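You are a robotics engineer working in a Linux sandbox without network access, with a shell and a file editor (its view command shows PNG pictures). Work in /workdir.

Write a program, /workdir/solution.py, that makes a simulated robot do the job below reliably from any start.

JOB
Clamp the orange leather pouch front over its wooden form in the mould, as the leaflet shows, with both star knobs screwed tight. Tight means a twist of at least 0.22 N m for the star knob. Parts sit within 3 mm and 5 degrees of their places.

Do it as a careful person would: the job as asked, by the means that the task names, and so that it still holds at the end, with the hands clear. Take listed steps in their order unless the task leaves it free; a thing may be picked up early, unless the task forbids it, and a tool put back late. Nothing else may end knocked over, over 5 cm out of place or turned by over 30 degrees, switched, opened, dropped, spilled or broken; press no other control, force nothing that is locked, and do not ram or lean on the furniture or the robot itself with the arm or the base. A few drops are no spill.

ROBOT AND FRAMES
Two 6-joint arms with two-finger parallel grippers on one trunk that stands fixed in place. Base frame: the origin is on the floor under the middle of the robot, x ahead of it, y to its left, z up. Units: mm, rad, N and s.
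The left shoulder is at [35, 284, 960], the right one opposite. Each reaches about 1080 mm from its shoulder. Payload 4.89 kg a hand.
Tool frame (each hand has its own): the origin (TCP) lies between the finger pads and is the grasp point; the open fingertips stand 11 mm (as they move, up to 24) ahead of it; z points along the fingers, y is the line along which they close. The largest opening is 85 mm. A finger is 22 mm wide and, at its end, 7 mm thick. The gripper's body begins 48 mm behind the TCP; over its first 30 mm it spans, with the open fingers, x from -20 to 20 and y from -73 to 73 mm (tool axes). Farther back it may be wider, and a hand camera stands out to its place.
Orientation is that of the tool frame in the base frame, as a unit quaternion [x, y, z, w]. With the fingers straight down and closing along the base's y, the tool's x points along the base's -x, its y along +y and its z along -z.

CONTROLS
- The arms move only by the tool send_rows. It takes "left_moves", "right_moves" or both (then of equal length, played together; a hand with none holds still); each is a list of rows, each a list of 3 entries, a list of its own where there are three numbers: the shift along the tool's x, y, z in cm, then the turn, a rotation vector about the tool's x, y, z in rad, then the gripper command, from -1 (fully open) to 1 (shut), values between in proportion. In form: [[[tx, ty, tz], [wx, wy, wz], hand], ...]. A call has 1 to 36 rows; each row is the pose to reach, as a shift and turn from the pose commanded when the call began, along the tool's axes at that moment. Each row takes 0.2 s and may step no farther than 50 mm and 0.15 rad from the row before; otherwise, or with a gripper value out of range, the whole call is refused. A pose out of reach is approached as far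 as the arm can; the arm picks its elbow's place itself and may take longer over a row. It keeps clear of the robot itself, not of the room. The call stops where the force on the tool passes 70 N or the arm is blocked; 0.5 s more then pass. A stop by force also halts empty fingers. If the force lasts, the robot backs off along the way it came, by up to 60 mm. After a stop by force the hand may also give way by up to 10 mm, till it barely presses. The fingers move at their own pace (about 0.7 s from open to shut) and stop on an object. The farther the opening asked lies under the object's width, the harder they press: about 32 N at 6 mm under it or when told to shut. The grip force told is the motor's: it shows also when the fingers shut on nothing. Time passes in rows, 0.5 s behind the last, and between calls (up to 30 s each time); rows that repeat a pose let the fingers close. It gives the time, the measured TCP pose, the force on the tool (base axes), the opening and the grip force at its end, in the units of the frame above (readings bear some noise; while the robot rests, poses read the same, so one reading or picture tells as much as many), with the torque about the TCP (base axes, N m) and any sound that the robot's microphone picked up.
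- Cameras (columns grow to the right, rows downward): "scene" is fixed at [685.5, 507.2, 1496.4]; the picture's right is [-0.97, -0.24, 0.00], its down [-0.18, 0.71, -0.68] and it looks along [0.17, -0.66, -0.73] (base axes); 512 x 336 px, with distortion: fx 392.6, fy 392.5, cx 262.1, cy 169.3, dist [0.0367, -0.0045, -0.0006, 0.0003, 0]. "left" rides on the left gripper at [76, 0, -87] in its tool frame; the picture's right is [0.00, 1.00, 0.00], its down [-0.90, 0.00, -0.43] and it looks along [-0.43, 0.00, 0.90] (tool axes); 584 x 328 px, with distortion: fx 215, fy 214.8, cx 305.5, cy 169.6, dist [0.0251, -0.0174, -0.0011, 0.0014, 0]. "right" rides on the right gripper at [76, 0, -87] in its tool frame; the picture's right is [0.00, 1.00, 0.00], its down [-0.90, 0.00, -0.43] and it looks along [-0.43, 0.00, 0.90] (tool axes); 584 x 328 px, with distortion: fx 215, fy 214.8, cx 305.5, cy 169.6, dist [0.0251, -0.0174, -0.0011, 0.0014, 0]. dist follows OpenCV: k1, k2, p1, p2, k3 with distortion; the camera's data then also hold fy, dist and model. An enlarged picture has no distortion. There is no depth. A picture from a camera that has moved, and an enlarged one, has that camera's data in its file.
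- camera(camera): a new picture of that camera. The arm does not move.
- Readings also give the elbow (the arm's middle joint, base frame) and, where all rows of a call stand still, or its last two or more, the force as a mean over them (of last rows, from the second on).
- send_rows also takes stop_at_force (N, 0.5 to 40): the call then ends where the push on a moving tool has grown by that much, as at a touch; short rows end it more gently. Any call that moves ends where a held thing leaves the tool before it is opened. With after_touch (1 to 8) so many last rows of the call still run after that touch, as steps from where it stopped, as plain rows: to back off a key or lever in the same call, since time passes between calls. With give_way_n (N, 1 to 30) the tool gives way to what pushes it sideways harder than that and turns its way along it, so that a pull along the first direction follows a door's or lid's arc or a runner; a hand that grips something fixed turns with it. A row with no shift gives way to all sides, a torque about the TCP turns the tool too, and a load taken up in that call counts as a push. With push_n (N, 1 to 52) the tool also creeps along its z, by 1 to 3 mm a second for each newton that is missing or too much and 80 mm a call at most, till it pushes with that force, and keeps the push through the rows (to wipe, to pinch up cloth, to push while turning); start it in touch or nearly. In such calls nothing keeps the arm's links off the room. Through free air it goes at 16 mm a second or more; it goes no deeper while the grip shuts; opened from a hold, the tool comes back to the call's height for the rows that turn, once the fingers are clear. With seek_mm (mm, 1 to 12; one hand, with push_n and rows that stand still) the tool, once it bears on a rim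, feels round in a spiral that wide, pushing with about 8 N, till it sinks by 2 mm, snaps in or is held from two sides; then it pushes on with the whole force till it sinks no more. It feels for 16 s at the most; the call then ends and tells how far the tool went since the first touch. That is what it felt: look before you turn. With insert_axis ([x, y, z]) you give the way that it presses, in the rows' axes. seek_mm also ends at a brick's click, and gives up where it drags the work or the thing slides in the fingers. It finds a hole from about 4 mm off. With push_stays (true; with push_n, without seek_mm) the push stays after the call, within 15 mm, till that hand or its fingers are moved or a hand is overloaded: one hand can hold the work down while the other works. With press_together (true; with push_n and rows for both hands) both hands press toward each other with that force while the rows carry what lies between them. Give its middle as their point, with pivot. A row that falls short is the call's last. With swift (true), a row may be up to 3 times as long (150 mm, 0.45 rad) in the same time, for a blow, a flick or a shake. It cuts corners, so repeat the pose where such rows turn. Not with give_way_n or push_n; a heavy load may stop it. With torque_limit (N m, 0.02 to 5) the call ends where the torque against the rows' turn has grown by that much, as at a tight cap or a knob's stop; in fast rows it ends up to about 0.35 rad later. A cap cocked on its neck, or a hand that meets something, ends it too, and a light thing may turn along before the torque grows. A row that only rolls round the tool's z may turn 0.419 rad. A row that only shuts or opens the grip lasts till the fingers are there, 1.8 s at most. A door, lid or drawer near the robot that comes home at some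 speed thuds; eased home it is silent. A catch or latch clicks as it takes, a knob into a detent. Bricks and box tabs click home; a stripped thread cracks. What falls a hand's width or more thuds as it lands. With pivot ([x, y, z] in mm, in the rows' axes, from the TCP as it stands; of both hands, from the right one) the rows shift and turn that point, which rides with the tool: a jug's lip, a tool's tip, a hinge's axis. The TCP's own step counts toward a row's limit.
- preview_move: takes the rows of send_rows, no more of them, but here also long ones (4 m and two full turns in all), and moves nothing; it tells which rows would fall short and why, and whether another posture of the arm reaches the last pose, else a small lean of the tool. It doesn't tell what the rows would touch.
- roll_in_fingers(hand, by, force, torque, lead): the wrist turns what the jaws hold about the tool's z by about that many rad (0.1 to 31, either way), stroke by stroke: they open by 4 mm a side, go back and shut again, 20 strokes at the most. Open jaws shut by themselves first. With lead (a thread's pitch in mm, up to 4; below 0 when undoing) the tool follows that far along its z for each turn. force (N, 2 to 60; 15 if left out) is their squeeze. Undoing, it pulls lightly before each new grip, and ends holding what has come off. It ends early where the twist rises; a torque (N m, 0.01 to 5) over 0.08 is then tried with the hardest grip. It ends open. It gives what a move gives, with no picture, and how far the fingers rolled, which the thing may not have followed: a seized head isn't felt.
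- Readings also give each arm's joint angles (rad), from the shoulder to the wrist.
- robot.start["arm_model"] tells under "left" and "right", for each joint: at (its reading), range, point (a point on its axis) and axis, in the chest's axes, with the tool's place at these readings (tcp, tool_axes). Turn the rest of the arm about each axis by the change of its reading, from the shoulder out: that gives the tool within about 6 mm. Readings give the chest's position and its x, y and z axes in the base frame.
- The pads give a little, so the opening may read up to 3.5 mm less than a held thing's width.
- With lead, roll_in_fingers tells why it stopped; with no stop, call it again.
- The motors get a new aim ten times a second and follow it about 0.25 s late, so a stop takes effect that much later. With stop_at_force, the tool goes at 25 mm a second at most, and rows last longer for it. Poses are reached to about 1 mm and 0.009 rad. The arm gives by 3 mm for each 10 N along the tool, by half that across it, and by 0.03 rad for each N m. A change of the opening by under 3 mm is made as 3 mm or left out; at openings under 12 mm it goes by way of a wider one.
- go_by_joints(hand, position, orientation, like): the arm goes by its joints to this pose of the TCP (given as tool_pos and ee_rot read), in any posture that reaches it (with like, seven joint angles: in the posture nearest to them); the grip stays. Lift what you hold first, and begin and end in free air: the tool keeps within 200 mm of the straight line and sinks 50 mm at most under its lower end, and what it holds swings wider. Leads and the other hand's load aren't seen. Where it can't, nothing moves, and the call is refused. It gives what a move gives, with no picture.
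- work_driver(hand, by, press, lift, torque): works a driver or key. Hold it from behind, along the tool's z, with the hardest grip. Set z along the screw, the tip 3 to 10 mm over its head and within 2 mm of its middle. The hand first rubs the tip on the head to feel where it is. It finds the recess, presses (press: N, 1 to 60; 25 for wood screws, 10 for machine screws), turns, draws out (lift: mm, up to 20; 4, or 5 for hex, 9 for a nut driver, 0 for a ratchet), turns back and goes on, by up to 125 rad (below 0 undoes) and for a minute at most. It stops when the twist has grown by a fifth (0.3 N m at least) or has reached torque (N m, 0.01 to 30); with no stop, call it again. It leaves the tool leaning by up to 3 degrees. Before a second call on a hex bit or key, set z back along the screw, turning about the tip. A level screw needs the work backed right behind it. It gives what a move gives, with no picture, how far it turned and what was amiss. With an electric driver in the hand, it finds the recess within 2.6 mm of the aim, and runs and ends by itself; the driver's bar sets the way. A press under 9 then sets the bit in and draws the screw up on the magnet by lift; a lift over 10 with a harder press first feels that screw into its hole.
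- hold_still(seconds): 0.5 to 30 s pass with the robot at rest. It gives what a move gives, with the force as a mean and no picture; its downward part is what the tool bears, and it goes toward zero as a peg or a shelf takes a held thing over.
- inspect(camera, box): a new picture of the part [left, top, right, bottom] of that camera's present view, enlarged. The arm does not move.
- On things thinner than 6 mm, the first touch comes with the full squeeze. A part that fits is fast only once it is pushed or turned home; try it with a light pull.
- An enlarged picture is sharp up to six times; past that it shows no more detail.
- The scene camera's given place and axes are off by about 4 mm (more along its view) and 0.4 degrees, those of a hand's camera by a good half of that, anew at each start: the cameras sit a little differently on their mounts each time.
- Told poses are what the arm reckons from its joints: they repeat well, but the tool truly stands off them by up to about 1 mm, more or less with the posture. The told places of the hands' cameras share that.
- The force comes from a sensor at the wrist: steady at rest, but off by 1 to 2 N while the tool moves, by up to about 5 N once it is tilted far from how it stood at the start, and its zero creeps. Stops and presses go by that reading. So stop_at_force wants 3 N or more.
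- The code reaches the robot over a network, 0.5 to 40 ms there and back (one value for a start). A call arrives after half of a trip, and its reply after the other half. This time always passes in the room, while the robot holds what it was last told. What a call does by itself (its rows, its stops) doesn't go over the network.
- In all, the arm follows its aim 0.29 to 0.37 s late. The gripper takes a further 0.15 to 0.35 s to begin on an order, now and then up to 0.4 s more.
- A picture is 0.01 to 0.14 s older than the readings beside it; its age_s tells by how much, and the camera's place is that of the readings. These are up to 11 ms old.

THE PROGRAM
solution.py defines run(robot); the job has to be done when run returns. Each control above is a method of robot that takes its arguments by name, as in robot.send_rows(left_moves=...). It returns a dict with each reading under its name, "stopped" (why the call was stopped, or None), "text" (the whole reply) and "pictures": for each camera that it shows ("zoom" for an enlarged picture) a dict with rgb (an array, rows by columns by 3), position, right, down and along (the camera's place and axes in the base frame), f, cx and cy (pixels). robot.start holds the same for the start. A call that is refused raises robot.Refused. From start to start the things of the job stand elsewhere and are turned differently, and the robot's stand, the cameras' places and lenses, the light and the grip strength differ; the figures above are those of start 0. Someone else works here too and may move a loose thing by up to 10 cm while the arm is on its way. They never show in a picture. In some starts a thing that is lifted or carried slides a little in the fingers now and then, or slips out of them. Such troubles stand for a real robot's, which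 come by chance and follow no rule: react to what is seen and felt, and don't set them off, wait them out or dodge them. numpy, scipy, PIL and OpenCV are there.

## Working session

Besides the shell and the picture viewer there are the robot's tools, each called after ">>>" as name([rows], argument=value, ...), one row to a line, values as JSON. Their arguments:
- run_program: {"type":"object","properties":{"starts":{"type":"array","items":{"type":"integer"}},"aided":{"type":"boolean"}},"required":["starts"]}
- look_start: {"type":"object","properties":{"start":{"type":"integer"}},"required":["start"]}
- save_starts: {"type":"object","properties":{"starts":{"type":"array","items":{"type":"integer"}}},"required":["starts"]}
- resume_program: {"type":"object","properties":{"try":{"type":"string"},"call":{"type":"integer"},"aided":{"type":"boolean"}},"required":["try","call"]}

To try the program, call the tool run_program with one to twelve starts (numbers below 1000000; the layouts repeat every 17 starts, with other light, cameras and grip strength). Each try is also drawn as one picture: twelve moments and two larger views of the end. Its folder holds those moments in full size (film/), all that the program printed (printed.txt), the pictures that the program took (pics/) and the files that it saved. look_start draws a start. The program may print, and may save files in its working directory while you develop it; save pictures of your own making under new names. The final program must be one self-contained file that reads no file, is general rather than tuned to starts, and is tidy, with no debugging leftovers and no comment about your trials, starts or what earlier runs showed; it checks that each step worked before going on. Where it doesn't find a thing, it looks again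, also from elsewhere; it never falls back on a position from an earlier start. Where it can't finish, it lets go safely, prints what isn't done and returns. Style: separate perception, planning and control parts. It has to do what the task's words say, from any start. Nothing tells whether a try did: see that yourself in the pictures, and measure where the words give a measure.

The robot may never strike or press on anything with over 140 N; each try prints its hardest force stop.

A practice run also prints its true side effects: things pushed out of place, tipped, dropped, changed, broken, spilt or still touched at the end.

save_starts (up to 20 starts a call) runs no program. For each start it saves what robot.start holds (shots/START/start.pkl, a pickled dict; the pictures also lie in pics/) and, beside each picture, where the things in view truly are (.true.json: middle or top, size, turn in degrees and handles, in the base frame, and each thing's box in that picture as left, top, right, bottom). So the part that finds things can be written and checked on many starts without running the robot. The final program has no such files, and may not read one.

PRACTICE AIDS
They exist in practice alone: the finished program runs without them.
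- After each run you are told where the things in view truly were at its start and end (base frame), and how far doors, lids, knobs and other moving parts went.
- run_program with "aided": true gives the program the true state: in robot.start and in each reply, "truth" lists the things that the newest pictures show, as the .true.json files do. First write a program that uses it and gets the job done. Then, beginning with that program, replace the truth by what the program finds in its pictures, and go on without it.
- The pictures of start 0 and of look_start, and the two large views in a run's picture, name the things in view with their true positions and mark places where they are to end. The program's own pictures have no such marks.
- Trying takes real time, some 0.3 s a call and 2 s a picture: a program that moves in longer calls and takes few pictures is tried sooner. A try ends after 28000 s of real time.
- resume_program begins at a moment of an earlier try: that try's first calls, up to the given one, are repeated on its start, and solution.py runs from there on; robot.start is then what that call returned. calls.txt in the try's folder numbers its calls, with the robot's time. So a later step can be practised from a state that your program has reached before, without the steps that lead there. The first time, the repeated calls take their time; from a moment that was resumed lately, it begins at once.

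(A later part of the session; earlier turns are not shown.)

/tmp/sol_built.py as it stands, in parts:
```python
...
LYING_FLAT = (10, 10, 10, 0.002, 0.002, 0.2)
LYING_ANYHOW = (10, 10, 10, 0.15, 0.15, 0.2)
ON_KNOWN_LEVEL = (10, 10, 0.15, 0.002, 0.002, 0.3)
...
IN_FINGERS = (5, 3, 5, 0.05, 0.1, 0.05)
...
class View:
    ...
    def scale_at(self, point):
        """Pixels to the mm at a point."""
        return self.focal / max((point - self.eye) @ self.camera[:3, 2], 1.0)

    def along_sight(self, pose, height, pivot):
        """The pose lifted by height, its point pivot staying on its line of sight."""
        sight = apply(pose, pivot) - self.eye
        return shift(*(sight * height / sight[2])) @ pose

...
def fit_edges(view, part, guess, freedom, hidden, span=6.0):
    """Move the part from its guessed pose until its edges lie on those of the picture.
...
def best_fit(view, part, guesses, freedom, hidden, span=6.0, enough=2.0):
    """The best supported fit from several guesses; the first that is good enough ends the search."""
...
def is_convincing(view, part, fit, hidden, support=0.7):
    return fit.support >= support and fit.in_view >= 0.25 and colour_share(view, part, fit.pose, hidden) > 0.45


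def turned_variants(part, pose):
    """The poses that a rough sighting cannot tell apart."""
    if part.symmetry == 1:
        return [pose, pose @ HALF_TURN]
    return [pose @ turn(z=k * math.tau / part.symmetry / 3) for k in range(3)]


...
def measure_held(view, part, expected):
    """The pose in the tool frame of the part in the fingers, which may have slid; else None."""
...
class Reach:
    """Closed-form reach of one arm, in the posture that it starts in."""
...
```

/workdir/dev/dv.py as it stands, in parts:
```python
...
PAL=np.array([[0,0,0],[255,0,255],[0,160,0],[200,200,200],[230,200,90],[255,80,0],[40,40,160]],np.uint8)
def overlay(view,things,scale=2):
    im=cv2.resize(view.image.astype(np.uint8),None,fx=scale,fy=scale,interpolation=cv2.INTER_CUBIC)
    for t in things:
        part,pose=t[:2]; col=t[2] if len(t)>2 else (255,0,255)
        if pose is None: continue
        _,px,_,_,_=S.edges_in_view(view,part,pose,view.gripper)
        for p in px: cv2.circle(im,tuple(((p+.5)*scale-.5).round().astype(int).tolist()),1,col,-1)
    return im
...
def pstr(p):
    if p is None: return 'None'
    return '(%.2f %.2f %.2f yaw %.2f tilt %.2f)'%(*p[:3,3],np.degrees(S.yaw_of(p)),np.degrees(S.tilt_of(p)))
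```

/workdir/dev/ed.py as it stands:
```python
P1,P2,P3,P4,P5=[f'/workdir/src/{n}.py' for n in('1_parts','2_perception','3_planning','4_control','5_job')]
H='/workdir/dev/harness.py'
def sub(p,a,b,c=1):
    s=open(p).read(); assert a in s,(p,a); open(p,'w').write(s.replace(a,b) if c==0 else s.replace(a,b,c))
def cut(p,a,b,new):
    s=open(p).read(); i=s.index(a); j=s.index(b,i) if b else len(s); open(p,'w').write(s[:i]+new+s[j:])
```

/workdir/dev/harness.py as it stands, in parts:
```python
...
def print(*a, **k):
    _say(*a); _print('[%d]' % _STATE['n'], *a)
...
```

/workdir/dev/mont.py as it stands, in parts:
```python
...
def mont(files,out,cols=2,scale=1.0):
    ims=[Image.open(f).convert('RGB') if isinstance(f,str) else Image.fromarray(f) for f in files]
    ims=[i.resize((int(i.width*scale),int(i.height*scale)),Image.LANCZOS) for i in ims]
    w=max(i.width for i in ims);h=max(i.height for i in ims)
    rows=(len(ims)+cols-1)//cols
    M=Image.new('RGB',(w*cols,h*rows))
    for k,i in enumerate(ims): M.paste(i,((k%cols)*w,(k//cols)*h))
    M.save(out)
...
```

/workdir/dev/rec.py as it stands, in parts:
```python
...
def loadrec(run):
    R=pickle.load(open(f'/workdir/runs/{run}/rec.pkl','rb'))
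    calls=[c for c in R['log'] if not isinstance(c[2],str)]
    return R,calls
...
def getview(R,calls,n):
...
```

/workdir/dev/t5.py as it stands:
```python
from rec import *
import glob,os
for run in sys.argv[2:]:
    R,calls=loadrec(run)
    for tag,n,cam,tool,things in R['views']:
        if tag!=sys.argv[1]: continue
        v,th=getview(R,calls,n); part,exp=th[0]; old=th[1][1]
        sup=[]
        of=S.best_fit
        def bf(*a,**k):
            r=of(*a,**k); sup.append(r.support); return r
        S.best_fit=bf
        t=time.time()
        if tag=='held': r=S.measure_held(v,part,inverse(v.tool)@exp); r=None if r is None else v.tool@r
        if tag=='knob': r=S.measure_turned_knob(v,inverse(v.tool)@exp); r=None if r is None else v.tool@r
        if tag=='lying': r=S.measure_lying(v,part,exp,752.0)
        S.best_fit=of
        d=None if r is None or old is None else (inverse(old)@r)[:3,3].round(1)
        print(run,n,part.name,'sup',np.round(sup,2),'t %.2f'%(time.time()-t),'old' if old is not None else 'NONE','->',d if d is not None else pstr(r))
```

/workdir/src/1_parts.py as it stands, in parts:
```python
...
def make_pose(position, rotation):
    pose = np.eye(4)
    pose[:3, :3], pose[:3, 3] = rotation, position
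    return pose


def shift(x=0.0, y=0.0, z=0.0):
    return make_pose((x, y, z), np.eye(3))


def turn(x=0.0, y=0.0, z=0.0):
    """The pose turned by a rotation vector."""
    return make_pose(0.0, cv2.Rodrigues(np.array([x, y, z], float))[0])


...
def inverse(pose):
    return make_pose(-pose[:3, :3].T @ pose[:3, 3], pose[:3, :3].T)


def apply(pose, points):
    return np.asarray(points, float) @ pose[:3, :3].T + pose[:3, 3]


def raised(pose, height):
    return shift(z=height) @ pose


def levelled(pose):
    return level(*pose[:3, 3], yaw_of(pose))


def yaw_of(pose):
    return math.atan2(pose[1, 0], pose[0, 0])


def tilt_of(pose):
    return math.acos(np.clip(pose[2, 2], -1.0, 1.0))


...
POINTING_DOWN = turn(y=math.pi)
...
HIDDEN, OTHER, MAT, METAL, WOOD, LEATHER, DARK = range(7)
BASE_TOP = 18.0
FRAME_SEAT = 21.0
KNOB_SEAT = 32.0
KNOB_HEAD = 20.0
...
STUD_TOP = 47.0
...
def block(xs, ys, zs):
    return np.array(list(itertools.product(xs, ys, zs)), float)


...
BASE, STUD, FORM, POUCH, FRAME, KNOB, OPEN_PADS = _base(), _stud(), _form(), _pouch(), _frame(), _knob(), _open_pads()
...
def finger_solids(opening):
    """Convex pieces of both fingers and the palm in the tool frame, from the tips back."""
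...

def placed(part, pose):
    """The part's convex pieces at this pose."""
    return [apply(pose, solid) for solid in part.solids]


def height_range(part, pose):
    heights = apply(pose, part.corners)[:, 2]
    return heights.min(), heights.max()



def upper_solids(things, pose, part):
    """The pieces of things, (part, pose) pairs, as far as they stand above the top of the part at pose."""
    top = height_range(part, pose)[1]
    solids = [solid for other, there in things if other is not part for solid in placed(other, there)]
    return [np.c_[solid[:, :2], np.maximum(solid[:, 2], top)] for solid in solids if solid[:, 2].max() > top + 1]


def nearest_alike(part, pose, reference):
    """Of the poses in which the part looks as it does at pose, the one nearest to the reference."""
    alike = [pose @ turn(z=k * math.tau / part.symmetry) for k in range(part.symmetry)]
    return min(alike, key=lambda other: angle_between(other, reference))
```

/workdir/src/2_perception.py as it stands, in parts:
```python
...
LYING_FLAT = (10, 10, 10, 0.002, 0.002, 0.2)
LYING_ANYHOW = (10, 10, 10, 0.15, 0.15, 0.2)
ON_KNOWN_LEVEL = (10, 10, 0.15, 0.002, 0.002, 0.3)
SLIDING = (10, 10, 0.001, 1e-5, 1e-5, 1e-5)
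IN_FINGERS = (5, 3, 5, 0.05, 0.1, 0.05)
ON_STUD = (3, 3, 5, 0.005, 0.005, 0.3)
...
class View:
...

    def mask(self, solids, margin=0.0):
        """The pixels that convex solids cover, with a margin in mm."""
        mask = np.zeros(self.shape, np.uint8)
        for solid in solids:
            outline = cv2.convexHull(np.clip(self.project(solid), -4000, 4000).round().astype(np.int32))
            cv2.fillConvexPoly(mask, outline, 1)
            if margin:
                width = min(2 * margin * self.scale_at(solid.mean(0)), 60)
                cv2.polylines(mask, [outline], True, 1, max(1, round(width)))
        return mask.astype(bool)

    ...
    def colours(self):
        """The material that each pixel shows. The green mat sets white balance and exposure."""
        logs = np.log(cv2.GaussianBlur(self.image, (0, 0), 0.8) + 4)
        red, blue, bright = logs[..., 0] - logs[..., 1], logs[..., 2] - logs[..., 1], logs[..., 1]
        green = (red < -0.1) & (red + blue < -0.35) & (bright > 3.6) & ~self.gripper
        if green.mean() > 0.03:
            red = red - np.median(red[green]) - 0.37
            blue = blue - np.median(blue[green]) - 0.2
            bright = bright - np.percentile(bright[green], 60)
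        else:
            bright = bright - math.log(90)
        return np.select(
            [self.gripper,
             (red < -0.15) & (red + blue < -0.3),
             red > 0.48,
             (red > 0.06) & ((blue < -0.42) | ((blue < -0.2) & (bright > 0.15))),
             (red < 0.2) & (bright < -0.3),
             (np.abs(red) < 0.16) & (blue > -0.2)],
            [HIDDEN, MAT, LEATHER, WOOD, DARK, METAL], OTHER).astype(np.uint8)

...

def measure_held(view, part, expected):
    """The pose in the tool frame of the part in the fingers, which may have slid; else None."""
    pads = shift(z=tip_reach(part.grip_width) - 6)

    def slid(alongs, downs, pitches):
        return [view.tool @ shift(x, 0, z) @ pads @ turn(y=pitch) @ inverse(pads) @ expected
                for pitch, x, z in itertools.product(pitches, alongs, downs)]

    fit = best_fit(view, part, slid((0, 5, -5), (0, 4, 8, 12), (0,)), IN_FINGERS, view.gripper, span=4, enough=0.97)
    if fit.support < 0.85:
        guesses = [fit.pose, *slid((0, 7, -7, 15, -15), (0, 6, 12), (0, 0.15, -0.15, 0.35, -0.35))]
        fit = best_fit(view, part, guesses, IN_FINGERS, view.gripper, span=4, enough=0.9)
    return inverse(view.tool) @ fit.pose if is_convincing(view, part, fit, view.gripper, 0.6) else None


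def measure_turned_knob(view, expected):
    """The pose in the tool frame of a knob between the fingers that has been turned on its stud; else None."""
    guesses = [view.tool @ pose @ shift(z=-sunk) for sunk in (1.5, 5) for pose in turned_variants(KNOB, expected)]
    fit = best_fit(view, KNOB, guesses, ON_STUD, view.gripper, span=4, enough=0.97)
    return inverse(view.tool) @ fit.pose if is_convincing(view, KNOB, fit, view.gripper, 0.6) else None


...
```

```bash
cd /workdir/dev && python3 - <<'E'
from rec import *
ims=[]
for run,n in [('013_start32',118),('013_start19',105),('013_start32',116)]:
    R,calls=loadrec(run); v,th=getview(R,calls,n); part,g=th[0]
    g=v.along_sight(g,752-g[2,3],KNOB.middle)
    fits=[fit_edges(v,KNOB,q,ON_KNOWN_LEVEL,v.gripper,9) for q in turned_variants(KNOB,g)]
    print(run,n,[(round(f.support,2),pstr(f.pose)) for f in fits])
    f=max(fits,key=lambda f:f.support)
    im=overlay(v,[(KNOB,g,(255,0,255)),(KNOB,f.pose,(0,255,255))]); h,w=im.shape[:2]
    im=np.clip(im.astype(float)*1.6,0,255).astype(np.uint8)
    ims.append(im); ims.append(cv2.resize(PAL[v.colours],None,fx=2,fy=2,interpolation=0))
mont(ims,'/tmp/o.png',2,0.55)
E
```

```text
013_start32 118 [(0.63, '(845.36 -279.48 752.00 yaw 26.20 tilt 0.00)'), (0.63, '(845.38 -279.48 752.00 yaw 26.29 tilt 0.00)'), (0.63, '(845.38 -279.48 752.00 yaw 26.38 tilt 0.00)')]
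013_start19 105 [(0.28, '(906.00 -340.13 752.00 yaw -10.17 tilt 0.00)'), (0.27, '(910.13 -340.90 752.00 yaw 24.40 tilt 0.00)'), (0.27, '(909.69 -341.31 752.00 yaw 30.12 tilt 0.00)')]
013_start32 116 [(0.28, '(813.40 -337.40 752.04 yaw 6.76 tilt 4.60)'), (0.38, '(813.23 -334.22 751.91 yaw 53.91 tilt 4.60)'), (0.37, '(813.59 -334.17 751.94 yaw 56.05 tilt 4.60)')]
```

View /tmp/o.png

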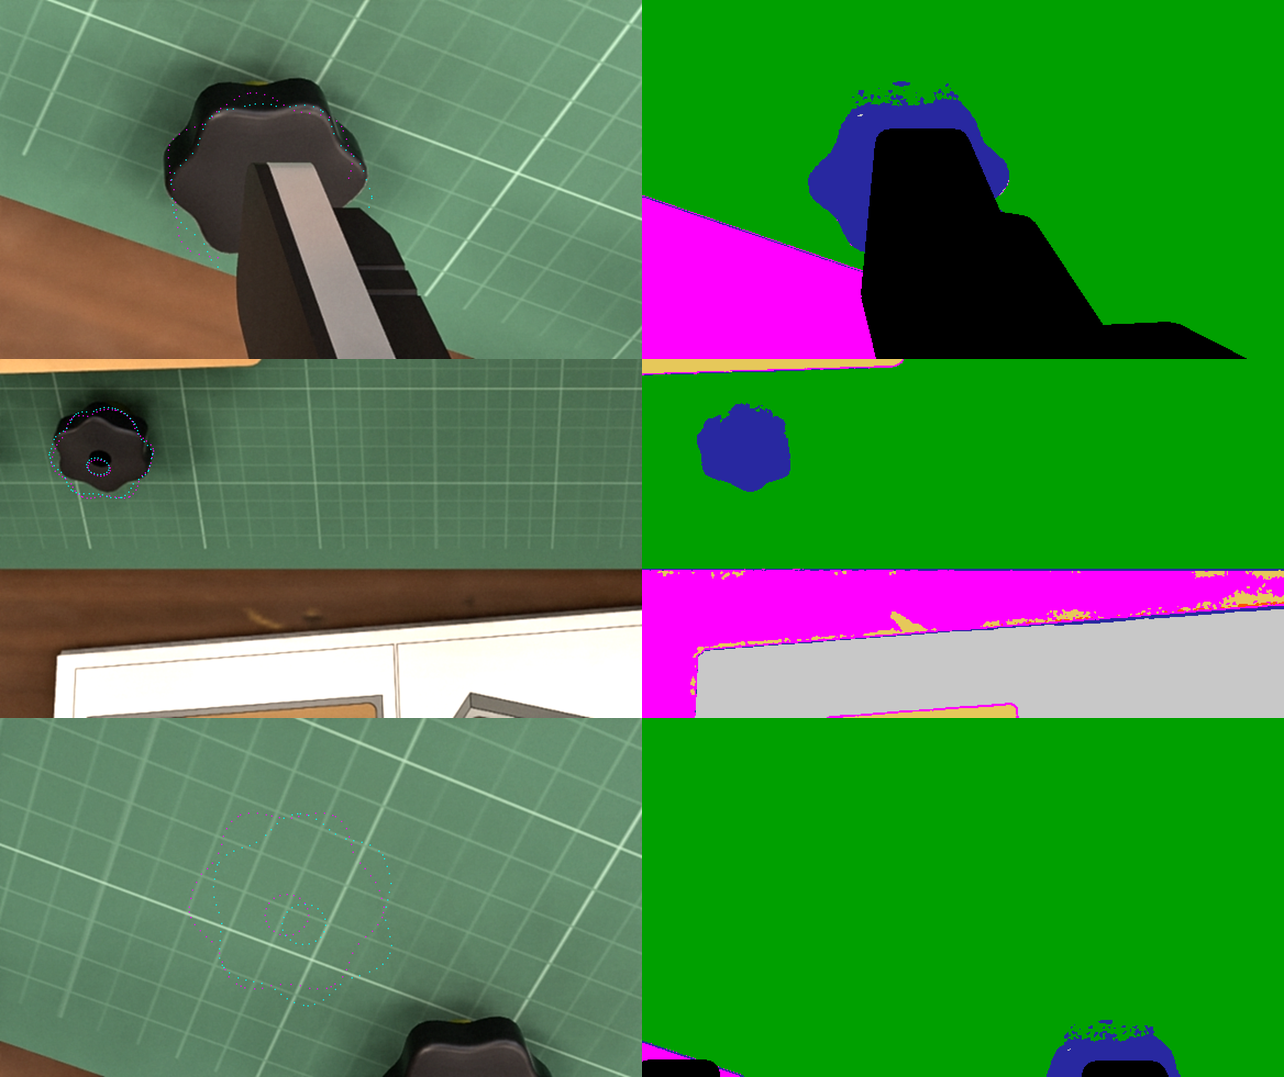

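```bash
cd /workdir/dev && grep -n "covers" ../src/*.py | cut -c1-140; python3 - <<'E'
from rec import *
for run,n in [('013_start32',118),('013_start28',106),('013_start22',158),('014_start31',146),('013_start19',105)]:
    R,calls=loadrec(run); v,th=getview(R,calls,n)
    logs=np.log(cv2.GaussianBlur(v.image,(0,0),0.8)+4); g=logs[...,1]; mat=v.colours==MAT
    b=g-np.percentile(g[mat],60)
    print(run,'mat level',np.exp(np.percentile(g[mat],60)).round(),'mat pct',np.percentile(b[mat],[0.1,0.5,1,2,5,10]).round(2),'dark',np.percentile(b[v.colours==DARK],[5,25,50,75,95]).round(2))
E
```

```text
../src/2_perception.py:261:def measure_lying(view, part, guess, mat_z, covers=()):
../src/2_perception.py:263:    hidden = view.gripper | view.mask(covers, margin=1.5)
../src/2_perception.py:284:def measure_stud(view, guess, covers):
../src/2_perception.py:286:    hidden = view.gripper | view.mask(covers, margin=0.7)
../src/5_job.py:139:    def locate_mould(self, view, guesses, span=6.0, covers=()):
../src/5_job.py:147:            things = [*self.mould_things(guesses[0]), *self.loose_things(), *covers]
013_start32 mat level 97.0 mat pct [-2.02 -1.95 -1.88 -1.41 -0.45 -0.22] dark [-1.81 -1.13 -0.98 -0.82 -0.51]
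013_start28 mat level 85.0 mat pct [-1.65 -1.41 -0.94 -0.42 -0.29 -0.2 ] dark [-1.48 -1.23 -1.13 -1.05 -0.66]
013_start22 mat level 91.0 mat pct [-1.56 -1.22 -0.71 -0.33 -0.25 -0.18] dark [-1.29 -1.06 -1.   -0.93 -0.58]
014_start31 mat level 84.0 mat pct [-2.37 -2.14 -1.93 -1.55 -0.57 -0.36] dark [-2.42 -2.02 -1.34 -0.83 -0.4 ]
013_start19 mat level 78.0 mat pct [-1.97 -1.33 -0.97 -0.63 -0.39 -0.23] dark [-2.31 -1.12 -1.02 -0.65 -0.34]
```

```bash
cd /workdir/dev && python3 - <<'E'
from ed import *
# ---------------- parts
sub(P1,"KNOB_SEAT = 32.0","KNOB_SEAT = 33.5")
sub(P1,'''def placed(part, pose):''','''def hand_solids(opening):
    """Convex pieces of the whole hand in the tool frame: fingers, palm, wrist and camera."""
    return [*finger_solids(opening), block((-45, 45), (-45, 45), (-200, -80)), block((30, 105), (-50, 50), (-125, -68))]


def placed(part, pose):''')
sub(P1,'''


def upper_solids''','''

def resting(part, pose, floor):
    """The pose, raised or lowered till the part rests on a level floor."""
    return raised(pose, floor - height_range(part, pose)[0])


def is_toppled(part, pose):
    return part is KNOB and tilt_of(pose) > 0.5


def upper_solids''')
# ---------------- perception
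sub(P2,"(red < -0.15) & (red + blue < -0.3),","(red < -0.15) & (red + blue < -0.3) & (bright > -1.1),")
sub(P2,"IN_FINGERS = (5, 3, 5, 0.05, 0.1, 0.05)","IN_FINGERS = (5, 4, 5, 0.06, 0.1, 0.15)")
sub(P2,"LYING_ANYHOW = (10, 10, 10, 0.15, 0.15, 0.2)","LYING_ANYHOW = (10, 10, 10, 0.2, 0.2, 0.2)")
sub(P2,'''    def mask(self, solids''','''    def point_at(self, pixel, z):
        """The point at height z that a pixel shows."""
        sight = self.camera[:3, :3] @ np.r_[(pixel - self.centre) / self.focal, 1.0]
        return self.eye + sight * (z - self.eye[2]) / sight[2]

    def mask(self, solids''')
cut(P2,"def measure_lying","def measure_stud",'''def slab_guesses(view, part, guess, mat_z):
    """Poses to try for a flat part near guess: lying level, and propped up on something."""
    variants = turned_variants(part, guess)
    lifts = [mat_z + height - guess[2, 3] for height in (0, 10, BASE_TOP, KNOB_SEAT, STUD_TOP)]
    leans = [turn(), *(turn(x=a) for a in (0.25, -0.25)), *(turn(y=a) for a in (0.2, -0.2))]
    return variants, [view.along_sight(pose, lift, part.middle) @ lean
                      for lean in leans for lift in lifts for pose in variants]


def dark_patch(view, point):
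    """The middle pixel of the dark patch that shows most near a point, or None."""
    near = view.mask([point + block((-12, 12), (-12, 12), (0,))])
    kernel = np.ones((2 * round(view.scale_at(point)) + 1,) * 2, np.uint8)
    _, patches = cv2.connectedComponents(cv2.morphologyEx((view.colours == DARK).astype(np.uint8), cv2.MORPH_OPEN, kernel))
    counts = np.bincount(patches[near], minlength=2)[1:]
    if counts.max() <= 0.15 * near.sum():
        return None
    moments = cv2.moments(cv2.convexHull(cv2.findNonZero((patches == 1 + counts.argmax()).astype(np.uint8))))
    return np.array([moments["m10"], moments["m01"]]) / max(moments["m00"], 1.0)


def knob_guesses(view, guess, mat_z):
    """Poses to try for a knob near guess: upright on a known level, and anyhow."""
    pixel = dark_patch(view, apply(guess, (0, 0, KNOB_HEAD)))
    if pixel is None:
        return [], []

    def at_patch(pose, floor):
        head = apply(resting(KNOB, pose, floor), (0, 0, KNOB_HEAD))
        return shift(*view.point_at(pixel, head[2])) @ pose @ shift(z=-KNOB_HEAD)

    on_mat = guess[2, 3] < mat_z + 8 or is_toppled(KNOB, guess)
    upright = turned_variants(KNOB, turn(z=yaw_of(guess)))
    standing = [] if on_mat else turned_variants(KNOB, levelled(guess))
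    standing += [at_patch(pose, mat_z) for pose in upright]
    if on_mat:
        standing += [shift(*guess[:2, 3], mat_z) @ pose for pose in upright]
    rests = [*upright, *(pose @ POINTING_DOWN for pose in upright),
             *(turn(z=k * math.pi / 6) @ turn(y=tilt) for tilt in (math.pi / 2, 1.0, 0.35) for k in range(12))]
    return standing, [guess, *(at_patch(pose, mat_z + floor) for floor in (0, KNOB_SEAT) for pose in rests)]


def measure_lying(view, part, guess, mat_z):
    """The pose of a part that lies near guess, level, propped up on something or toppled; else None."""
    hidden = view.gripper
    if part is KNOB:
        (level_guesses, others), freedom, sure = knob_guesses(view, guess, mat_z), ON_KNOWN_LEVEL, 0.88
    else:
        (level_guesses, others), freedom, sure = slab_guesses(view, part, guess, mat_z), LYING_FLAT, 0.8
    fit = best_fit(view, part, level_guesses, freedom, hidden, span=9, enough=0.97)
    if fit.support < sure:
        other = best_fit(view, part, others, LYING_ANYHOW, hidden, span=9, enough=sure + 0.07)
        if other.support > fit.support + 0.05:
            fit = best_fit(view, part, turned_variants(part, other.pose), LYING_ANYHOW, hidden)
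    elif part is not KNOB:
        fit = fit_edges(view, part, fit.pose, LYING_ANYHOW, hidden, span=1.5)
    if not is_convincing(view, part, fit, hidden, sure - 0.1):
        return None
    return levelled(fit.pose) if tilt_of(fit.pose) < 0.025 else fit.pose


''')
cut(P2,'def measure_held','def measure_turned_knob','''def measure_held(view, part, expected):
    """The pose in the tool frame of the part in the fingers, which may have slid or turned; else None."""
    pads = shift(z=14)
    spun = [expected] if part is not KNOB else turned_variants(KNOB, expected)

    def slid(alongs, downs, pitches):
        return [view.tool @ shift(x, 0, z) @ pads @ turn(y=pitch) @ inverse(pads) @ pose
                for pitch, x, z, pose in itertools.product(pitches, alongs, downs, spun)]

    fit = best_fit(view, part, slid((0, 5, -5), (0, 4, 8, 12), (0,)), IN_FINGERS, view.gripper, span=4, enough=0.96)
    if fit.support < 0.85:
        guesses = [fit.pose, *slid((0, 7, -7, 15, -15), (0, 6, 12), (0, 0.15, -0.15, 0.35, -0.35))]
        fit = best_fit(view, part, guesses, IN_FINGERS, view.gripper, span=4, enough=0.9)
    if not is_convincing(view, part, fit, view.gripper, 0.65):
        return None
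    return nearest_alike(part, inverse(view.tool) @ fit.pose, expected)


''')
E
python3 t5.py lying 014_start31 014_start26 013_start32 | grep knob | cut -c1-150 | awk '$7+0<0.9 || /NONE|None/' | tail -32; python3 t5.py held 014_start4 | tail -3;  python3 t5.py lying 010_start6 | grep knob | cut -c1-150 | head -20
python3 - <<'E'
from rec import *
R,calls=loadrec('014_start31'); st=calls[0][2]
r=Reach(st['arm_model']['left'],make_pose(st['chest position'],np.transpose(st['chest axes'])),make_pose(st['left_tool_pos'],Rotation.from_quat(st['left_ee_rot']).as_matrix()))
print(vars(r), st['arm_model']['left']['range'])
E
```

```text
014_start31 13 star knob sup [0.97] t 0.20 old -> [ 0.6 -0.  -0.9]
014_start31 14 star knob sup [0.98] t 0.05 old -> [ 0.2 -0.7 -0.9]
014_start31 17 star knob sup [0.99] t 0.06 old -> [ 0.3  0.  -0.9]
014_start31 34 star knob sup [1.] t 0.06 old -> [ 0.3  0.  -0.9]
014_start31 52 star knob sup [0.98] t 0.06 old -> [-0.1 -0.3 -0.9]
014_start31 69 star knob sup [0.98] t 0.06 old -> [ 0.2 -0.3 -0.9]
014_start31 86 star knob sup [1.] t 0.06 old -> [ 0.2 -0.3 -0.9]
014_start31 103 star knob sup [0.98] t 0.09 old -> [ 0.3  0.  -0.9]
014_start31 120 star knob sup [0.98] t 0.13 old -> [ 0.2 -0.3 -0.9]
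014_start31 145 star knob sup [0.38 0.88 0.91] t 2.57 NONE -> (853.90 -274.52 777.86 yaw -175.13 tilt 178.64)
014_start31 146 star knob sup [0.37 0.71 0.71] t 2.74 NONE -> None
014_start26 13 star knob sup [0.95] t 0.21 old -> [-0.2  0.4  0.6]
014_start26 14 star knob sup [0.97] t 0.20 old -> [-0.4  0.   0.6]
014_start26 17 star knob sup [0.99] t 0.06 old -> [-0.4  0.   0.6]
014_start26 34 star knob sup [0.98] t 0.13 old -> [-0.3  0.   0.6]
014_start26 51 star knob sup [0.98] t 0.06 old -> [-0.2 -0.3  0.6]
014_start26 79 star knob sup [0.91] t 0.21 old -> [-0.3  0.5  0.7]
014_start26 82 star knob sup [0.98] t 0.13 old -> [-0.2  0.4  0.7]
014_start26 99 star knob sup [0.98] t 0.06 old -> [ 0. -0. -0.]
014_start26 116 star knob sup [0.98] t 0.05 old -> [ 0.  0. -0.]
014_start26 134 star knob sup [0.96] t 0.23 old -> [-0.1  0.3  0.7]
014_start26 151 star knob sup [0.98] t 0.13 old -> [-0.4  0.   0.7]
013_start32 13 star knob sup [0.96] t 0.20 old -> [-0.5  0.6  1.1]
013_start32 14 star knob sup [0.99] t 0.08 old -> [-0.5  0.4  1.1]
013_start32 85 star knob sup [0.99] t 0.13 old -> [-0.3  0.5  1.1]
013_start32 107 star knob sup [0.99] t 0.13 old -> [-2.   2.4  3.7]
013_start32 116 star knob sup [-1. -1.] t 0.02 NONE -> None
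013_start32 118 star knob sup [0.93] t 0.20 old -> [-9.5 -2.3  5.2]
013_start32 122 star knob sup [0.97] t 0.24 old -> [-1.7  3.   4.6]
013_start32 131 star knob sup [0.98] t 0.06 old -> [ 0.2 -0.4 -1.2]
014_start4 77 star knob sup [0.99] t 0.03 old -> [ 0.   0.1 -0.1]
014_start4 79 star knob sup [1.] t 0.03 NONE -> (808.44 -330.50 814.59 yaw -15.19 tilt 0.35)
014_start4 82 star knob sup [1.] t 0.03 NONE -> (808.55 -330.45 814.48 yaw -15.17 tilt 0.32)
010_start6 13 star knob sup [0.98] t 0.09 old -> [-0.2  0.2  0.6]
010_start6 14 star knob sup [0.99] t 0.06 old -> [-0.3 -0.   0.6]
010_start6 323 star knob sup [0.98] t 0.06 old -> [-0.3 -0.   0.6]
010_start6 354 star knob sup [0.99] t 0.06 old -> [-0.3  0.   0.6]
010_start6 366 star knob sup [-1. -1.] t 0.02 NONE -> None
010_start6 368 star knob sup [1.] t 0.06 old -> [-0.   0.  -1.2]
010_start6 373 star knob sup [0.99] t 0.06 old -> [ 0.5  0.  -1.3]
010_start6 409 star knob sup [0.51 0.71 0.73] t 3.14 NONE -> None
010_start6 416 star knob sup [-1. -1.] t 0.01 NONE -> None
010_start6 436 star knob sup [0.49 0.74 0.73] t 3.15 NONE -> None
010_start6 443 star knob sup [-1. -1.] t 0.01 NONE -> None
010_start6 450 star knob sup [0.34 0.43 0.36] t 2.91 NONE -> None
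010_start6 464 star knob sup [0.5  0.75 0.74] t 3.16 NONE -> None
010_start6 471 star knob sup [-1. -1.] t 0.01 NONE -> None
010_start6 478 star knob sup [0.37 0.47 0.46] t 2.91 NONE -> None
010_start6 492 star knob sup [0.51 0.75 0.73] t 3.05 NONE -> None
010_start6 499 star knob sup [-1. -1.] t 0.01 NONE -> None
010_start6 519 star knob sup [0.47 0.77 0.72] t 3.10 NONE -> None
010_start6 526 star knob sup [-1. -1.] t 0.01 NONE -> None
010_start6 546 star knob sup [0.48 0.79 0.76] t 2.94 NONE -> None
{'shoulder': array([ 60.3, 420. , 960. ]), 'length': np.float64(816.8325807093489), 'side_offset': np.float64(-134.00130000000001), 'hand_length': np.float64(241.89999999999986), 'wrist_offset': np.float64(-99.92659732452921), 'roll_sign': np.float64(-1.0), 'roll_limit': np.float64(2.93433), 'roll_zero': np.float64(0.0005790507199664452)} [[-2.96706, 2.96706], [-1.65806, 1.95477], [0.0, 0.0], [0.03491, 2.86234], [-1.15192, 4.76475], [-2.96706, 2.96706], [-3.05433, 3.05433]]
```

```bash
cd /workdir; ls; wc -l src/*.py dev/*.py; cat build.sh; cat src/1_parts.py
```

```text
__pycache__
build.sh
dev
keep
pics
runs
shots
solution.py
src
start0
   379 src/1_parts.py
   370 src/2_perception.py
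   182 src/3_planning.py
   128 src/4_control.py
   430 src/5_job.py
     9 dev/calls.py
    22 dev/col.py
    31 dev/dv.py
     6 dev/ed.py
     7 dev/exp_fast.py
    29 dev/exp_knobslip.py
    37 dev/exp_torque.py
   127 dev/geo.py
    19 dev/geo2.py
    17 dev/geo3.py
    73 dev/geo4.py
    92 dev/harness.py
    57 dev/lib0.py
    12 dev/mont.py
    16 dev/reach.py
    34 dev/rec.py
    24 dev/t1.py
    39 dev/t2.py
    17 dev/t3.py
    40 dev/t4.py
    19 dev/t5.py
  2216 total
#!/bin/bash
# usage: build.sh            -> final program
#        build.sh dev [x.py] -> with the development harness (and an optional experiment)
cd /workdir
cat src/[1-5]_*.py > solution.py
if [ "$1" = dev ]; then cat dev/harness.py $2 >> solution.py; fi
python3 -m py_compile solution.py && echo built $(wc -l < solution.py) lines
"""Clamp a moulded leather pouch front over its wooden form, as the leaflet shows.

The form goes onto the two pins of the mould base, the pouch front over the form, the clamp
frame onto the two studs, and a star knob is screwed tight on each stud.

Lengths are in mm and angles in rad; a pose is a 4 x 4 matrix in the robot's base frame.
"""
import itertools
import math
from dataclasses import dataclass, field
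from functools import cached_property, partial

import cv2
import numpy as np
from scipy.spatial import ConvexHull
from scipy.spatial.transform import Rotation

# ======================================================================================
# Geometry
# ======================================================================================


def make_pose(position, rotation):
    pose = np.eye(4)
    pose[:3, :3], pose[:3, 3] = rotation, position
    return pose


def shift(x=0.0, y=0.0, z=0.0):
    return make_pose((x, y, z), np.eye(3))


def turn(x=0.0, y=0.0, z=0.0):
    """The pose turned by a rotation vector."""
    return make_pose(0.0, cv2.Rodrigues(np.array([x, y, z], float))[0])


def level(x, y, z, yaw):
    return shift(x, y, z) @ turn(z=yaw)


def inverse(pose):
    return make_pose(-pose[:3, :3].T @ pose[:3, 3], pose[:3, :3].T)


def apply(pose, points):
    return np.asarray(points, float) @ pose[:3, :3].T + pose[:3, 3]


def raised(pose, height):
    return shift(z=height) @ pose


def levelled(pose):
    return level(*pose[:3, 3], yaw_of(pose))


def yaw_of(pose):
    return math.atan2(pose[1, 0], pose[0, 0])


def tilt_of(pose):
    return math.acos(np.clip(pose[2, 2], -1.0, 1.0))


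def rotation_of(pose):
    return Rotation.from_matrix(pose[:3, :3]).as_rotvec()


def distance(a, b):
    return float(np.linalg.norm(a[:3, 3] - b[:3, 3]))


def flat_distance(a, b):
    return float(np.linalg.norm(a[:2, 3] - b[:2, 3]))


def angle_between(a, b):
    return float(np.linalg.norm(rotation_of(inverse(a) @ b)))


def unit(vectors):
    return vectors / (np.linalg.norm(vectors, axis=-1, keepdims=True) + 1e-12)


def wrap(angle):
    return (angle + math.pi) % math.tau - math.pi


HALF_TURN = turn(z=math.pi)
POINTING_DOWN = turn(y=math.pi)

# ======================================================================================
# Shapes of the parts and of the gripper
#
# A part's own frame lies in the middle of its underside, with x towards its round end.
# ======================================================================================

HIDDEN, OTHER, MAT, METAL, WOOD, LEATHER, DARK = range(7)

BASE_TOP = 18.0
FRAME_SEAT = 21.0
KNOB_SEAT = 33.5
KNOB_HEAD = 20.0
BOSS_WIDTH = 19.0
STUD_TOP = 47.0
STUD_X = 88.0
THREAD_PITCH = 1.25
FULL_OPENING = 85.0


def rounded_outline(length, width, back_radius, front_radius, spacing=3.0):
    """Points and outward normals round a rectangle with rounded corners."""
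    radii = (front_radius, back_radius, back_radius, front_radius)
    signs = ((1, 1), (-1, 1), (-1, -1), (1, -1))
    centres = [np.multiply(s, (length / 2 - r, width / 2 - r)) for s, r in zip(signs, radii)]
    points, normals = [], []

    def steps(extent):
        count = round(extent / spacing)
        return (np.arange(count) + 0.5) / max(count, 1)

    for k, radius in enumerate(radii):
        for angle in (k + steps(radius * math.pi / 2)) * math.pi / 2:
            normals.append(np.array([math.cos(angle), math.sin(angle)]))
            points.append(centres[k] + radius * normals[-1])
        normal = np.array([math.cos((k + 1) * math.pi / 2), math.sin((k + 1) * math.pi / 2)])
        first, last = centres[k] + radius * normal, centres[(k + 1) % 4] + radii[(k + 1) % 4] * normal
        for share in steps(np.linalg.norm(last - first)):
            points.append(first + share * (last - first))
            normals.append(normal)
    return np.array(points), np.array(normals)


def circle_outline(x, diameter, count=20):
    angles = np.arange(count) * math.tau / count
    normals = np.c_[np.cos(angles), np.sin(angles)]
    return (x, 0.0) + normals * diameter / 2, normals


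def star_outline(radius, depth, lobes=6, count=72):
    angles = np.arange(count) * math.tau / count
    outward, along = np.c_[np.cos(angles), np.sin(angles)], np.c_[-np.sin(angles), np.cos(angles)]
    radii = (radius - depth * np.cos(lobes * angles))[:, None]
    slopes = (depth * lobes * np.sin(lobes * angles))[:, None]
    return radii * outward, unit(radii * outward - slopes * along)


def extruded(outline, profile):
    """Corner points of a solid whose outline is set out by profile: (offset, height) pairs."""
    points, normals = outline
    return np.vstack([np.c_[points + offset * normals, np.full(len(points), z)] for offset, z in profile])


def block(xs, ys, zs):
    return np.array(list(itertools.product(xs, ys, zs)), float)


class Rim:
    """An edge that a camera sees: the outermost line of a wall that runs round an outline."""

    def __init__(self, outline, profile, printed=False, underside=False):
        self.points, self.normals = outline
        self.profile = np.array(profile, float)
        self.printed = printed
        self.facing = -1 if underside else 1

    def seen_from(self, eye):
        """Points and tangents of the edge for an eye at this place in the part's frame."""
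        offsets, heights = self.profile.T
        if self.facing * unit(eye - (0, 0, heights[-1]))[2] < 0.2:
            return np.empty((0, 3)), np.empty((0, 3))
        outward = ((self.points - eye[:2]) * self.normals).sum(1)[:, None] + offsets
        outermost = np.argmax(outward / np.maximum(eye[2] - heights, 1.0), axis=1)
        points = np.c_[self.points + self.normals * offsets[outermost, None], heights[outermost]]
        return points, np.c_[-self.normals[:, 1], self.normals[:, 0], np.zeros(len(points))]


class Ridges:
    """Straight edges, each given by its two ends, that look alike from every place."""

    printed = False

    def __init__(self, segments, spacing=1.5):
        runs = [np.linspace(a, b, max(6, round(math.dist(a, b) / spacing))) for a, b in segments]
        self.points = np.vstack(runs)
        self.tangents = np.vstack([np.tile(unit(run[-1] - run[0]), (len(run), 1)) for run in runs])

    def seen_from(self, eye):
        return self.points, self.tangents


class Silhouette:
    """The outline, from any side, of a compact body; it is given by points on its surface round a hub."""

    printed = False
    SECTORS = 72

    def __init__(self, surface, hub):
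        self.surface, self.hub = surface, np.array(hub, float)

    def seen_from(self, eye):
        sight, rays = unit(self.hub - eye), self.surface - eye
        across = unit(np.cross(sight, np.eye(3)[np.abs(sight).argmin()]))
        flat = (rays @ across + 1j * (rays @ np.cross(sight, across))) / (rays @ sight)
        sectors = np.floor(np.angle(flat) / math.tau * self.SECTORS)
        order = np.lexsort((np.abs(flat), sectors))
        points = self.surface[order[np.r_[np.diff(sectors[order]) != 0, True]]]
        return points, unit(np.roll(points, -1, axis=0) - np.roll(points, 1, axis=0))


class Post:
    """The outline of an upright round rod with a chamfered top."""

    printed = False

    def __init__(self, radius, bottom, top):
        self.radius, self.heights = radius, np.linspace(bottom, top - 1, 10)
        self.top = Rim(circle_outline(0, 2 * radius, 40), [(0, top - 1), (-1, top)])

    def seen_from(self, eye):
        towards = unit(eye[:2])
        points, tangents = self.top.seen_from(eye)
        far = self.top.normals @ towards < 0
        sides = [(*(sign * self.radius * towards[::-1] * (1, -1)), z) for sign in (1, -1) for z in self.heights]
        return np.vstack([points[far], sides]), np.vstack([tangents[far], np.tile((0, 0, 1), (len(sides), 1))])


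@dataclass(eq=False)
class Part:
    name: str
    colour: int
    rims: list              # the edges that the cameras measure
    solids: list            # corner points of the convex pieces that it is made of
    symmetry: int = 1       # how many times it looks the same in a full turn
    grip_width: float = 0.0
    tip_height: float = 0.0  # of the fingertips over its underside while it is held
    grip_places: list = field(default_factory=list)  # (x, y, cost) of the middle of the fingers

    @cached_property
    def corners(self):
        points = np.vstack(self.solids)
        return points[ConvexHull(points).vertices]

    @cached_property
    def faces(self):
        return [np.unique(ConvexHull(solid).equations.round(4), axis=0) for solid in self.solids]

    @cached_property
    def size(self):
        return np.ptp(self.corners, axis=0)

    @cached_property
    def middle(self):
        return (self.corners.min(0) + self.corners.max(0)) / 2


def _base():
    return Part("mould base", METAL,
                rims=[Rim(rounded_outline(220, 110.1, 0.1, 0.1, 5), [(0, BASE_TOP - 0.8)]),
                      Rim(rounded_outline(101.6, 47.5, 7.9, 23.75, 2.5), [(0, BASE_TOP)], printed=True)],
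                solids=[block((-110, 110), (-55, 55), (0, BASE_TOP))])


def _stud():
    return Part("stud", METAL, rims=[Post(4, STUD_TOP - 9, STUD_TOP)],
                solids=[extruded(circle_outline(0, 8, 8), [(0, BASE_TOP), (0, STUD_TOP)])])


def _form():
    outline, profile = rounded_outline(100, 46, 7.2, 23), [(0, 0), (-1.6, 18.6), (-5.8, 24)]
    return Part("form", WOOD,
                rims=[Rim(outline, profile), Rim(circle_outline(24, 6.6), [(0, 24)]),
                      Rim(circle_outline(-28, 8.6), [(0, 24)])],
                solids=[extruded(rounded_outline(100, 46, 7.2, 23, 6), profile)],
                grip_width=45, tip_height=5.5, grip_places=[(0, 0, 0), (-15, 0, 0.6), (12, 0, 0.6)])


def _pouch():
    flange, dome = [(0, 0), (0, 2.4)], [(-12.4, 2.4), (-14.2, 19.5), (-16.8, 23.2), (-20.6, 27.8)]
    coarse = rounded_outline(132.2, 78.2, 23.4, 39.1, 7)
    return Part("pouch front", LEATHER,
                rims=[Rim(rounded_outline(132.2, 78.2, 23.4, 39.1), flange[1:] + dome[1:])],
                solids=[extruded(coarse, flange), extruded(coarse, dome)],
                grip_width=53, tip_height=6.5, grip_places=[(0, 0, 0), (-18, 0, 0.6), (14, 0, 0.6)])


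def _frame():
    top, thick = [(0, 12)], (0, 12)
    fillets = [np.array([(x, side * y, z) for x, y in ((55, 28), (39, 28), (55, 12)) for z in thick], float)
               for side in (1, -1)]
    return Part("clamp frame", WOOD,
                rims=[Rim(rounded_outline(210, 100, 6.3, 6.3, 4), top),
                      Rim(rounded_outline(110.1, 56.2, 12.3, 28.1), top),
                      Rim(circle_outline(STUD_X, 9.4), top), Rim(circle_outline(-STUD_X, 9.4), top)],
                solids=[block((-105, 105), (28, 50), thick), block((-105, 105), (-50, -28), thick),
                        block((55, 105), (-50, 50), thick), block((-105, -55), (-50, 50), thick), *fillets],
                grip_width=22, tip_height=1.5, grip_places=[(0, 39, 0), (0, -39, 0)])


def _knob():
    head = extruded(star_outline(17.9, 1.5, count=216), [*((0, z) for z in range(14, 23)), (-0.9, 24.1), (-3.1, 25)])
    boss = extruded(circle_outline(0, BOSS_WIDTH, 108), [(0, z) for z in range(14)])
    return Part("star knob", DARK,
                rims=[Silhouette(np.vstack([head, boss]), hub=(0, 0, 16)), Rim(circle_outline(0, 8.6), [(0, 25)]),
                      Rim(circle_outline(0, 8.6, 12), [(0, 0)], underside=True),
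                      Rim(circle_outline(0, BOSS_WIDTH), [(0, 0)], underside=True)],
                solids=[extruded(circle_outline(0, 37.6, 18), [(0, 14), (0, 23), (-2, 25)]),
                        extruded(circle_outline(0, BOSS_WIDTH, 12), [(0, 0), (0, 14)])],
                symmetry=6, grip_width=37, tip_height=13, grip_places=[(0, 0, 0)])


def _open_pads():
    """Edges of the two finger pads, fully open, in the tool frame."""
    edges = [((11, 49.3, -22), (11, 49.3, 2)), ((11, 44.15, -22), (11, 44.15, 2)),
             ((-11, 42.7, -18), (-11, 42.7, 2)), ((10.5, 44.8, 8), (10.5, 48.3, 8)),
             ((11, 45, -26.95), (11, 48.5, -26.95)), ((-4, 42.6, 10.4), (4, 42.6, 10.4))]
    both = [np.multiply(edge, (1, side, 1)) for edge in edges for side in (1, -1)]
    return Part("finger pads", DARK, rims=[Ridges(both)], solids=[block((-11, 11), (-50, 50), (-27, 11))])


BASE, STUD, FORM, POUCH, FRAME, KNOB, OPEN_PADS = _base(), _stud(), _form(), _pouch(), _frame(), _knob(), _open_pads()
STUDS = (shift(x=STUD_X), shift(x=-STUD_X))
SEATS = {FORM: shift(z=BASE_TOP), POUCH: shift(z=BASE_TOP), FRAME: shift(z=FRAME_SEAT)}


def tip_reach(opening):
    """How far the fingertips stand ahead of the TCP: they swing on links 56.8 mm long."""
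    return math.sqrt(56.8 ** 2 - (opening / 2 - 5.44) ** 2) - 32.03


def finger_solids(opening):
    """Convex pieces of both fingers and the palm in the tool frame, from the tips back."""
    y, z = opening / 2, tip_reach(opening)
    sections = [(11, [(y, z), (y + 7.5, z), (y, z - 39), (y + 7.5, z - 39)]),
                (8, [(y + 5, z - 11), (y + 12, z - 13), (y + 15, z - 40), (y + 5, z - 40)]),
                (14, [(y + 3, z - 38), (y + 17, z - 37), (y + 28, z - 49), (y + 28, z - 58), (y, z - 58)]),
                (20, [(y + 1, z - 50), (y + 14, z - 50), (6, -85), (20, -85)]),
                (10, [(y + 20, z - 46), (y + 31, z - 47), (y + 37, z - 57), (45, -90), (20, -90)]),
                (30, [(0, -56), (34, -56), (0, -80), (34, -80)])]
    return [np.array([(x, side * y, z) for y, z in section for x in (half, -half)], float)
            for half, section in sections for side in (1, -1)]


def hand_solids(opening):
    """Convex pieces of the whole hand in the tool frame: fingers, palm, wrist and camera."""
    return [*finger_solids(opening), block((-45, 45), (-45, 45), (-200, -80)), block((30, 105), (-50, 50), (-125, -68))]


def placed(part, pose):
    """The part's convex pieces at this pose."""
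    return [apply(pose, solid) for solid in part.solids]


def height_range(part, pose):
    heights = apply(pose, part.corners)[:, 2]
    return heights.min(), heights.max()


def resting(part, pose, floor):
    """The pose, raised or lowered till the part rests on a level floor."""
    return raised(pose, floor - height_range(part, pose)[0])


def is_toppled(part, pose):
    return part is KNOB and tilt_of(pose) > 0.5


def upper_solids(things, pose, part):
    """The pieces of things, (part, pose) pairs, as far as they stand above the top of the part at pose."""
    top = height_range(part, pose)[1]
    solids = [solid for other, there in things if other is not part for solid in placed(other, there)]
    return [np.c_[solid[:, :2], np.maximum(solid[:, 2], top)] for solid in solids if solid[:, 2].max() > top + 1]


def nearest_alike(part, pose, reference):
    """Of the poses in which the part looks as it does at pose, the one nearest to the reference."""
    alike = [pose @ turn(z=k * math.tau / part.symmetry) for k in range(part.symmetry)]
    return min(alike, key=lambda other: angle_between(other, reference))
```

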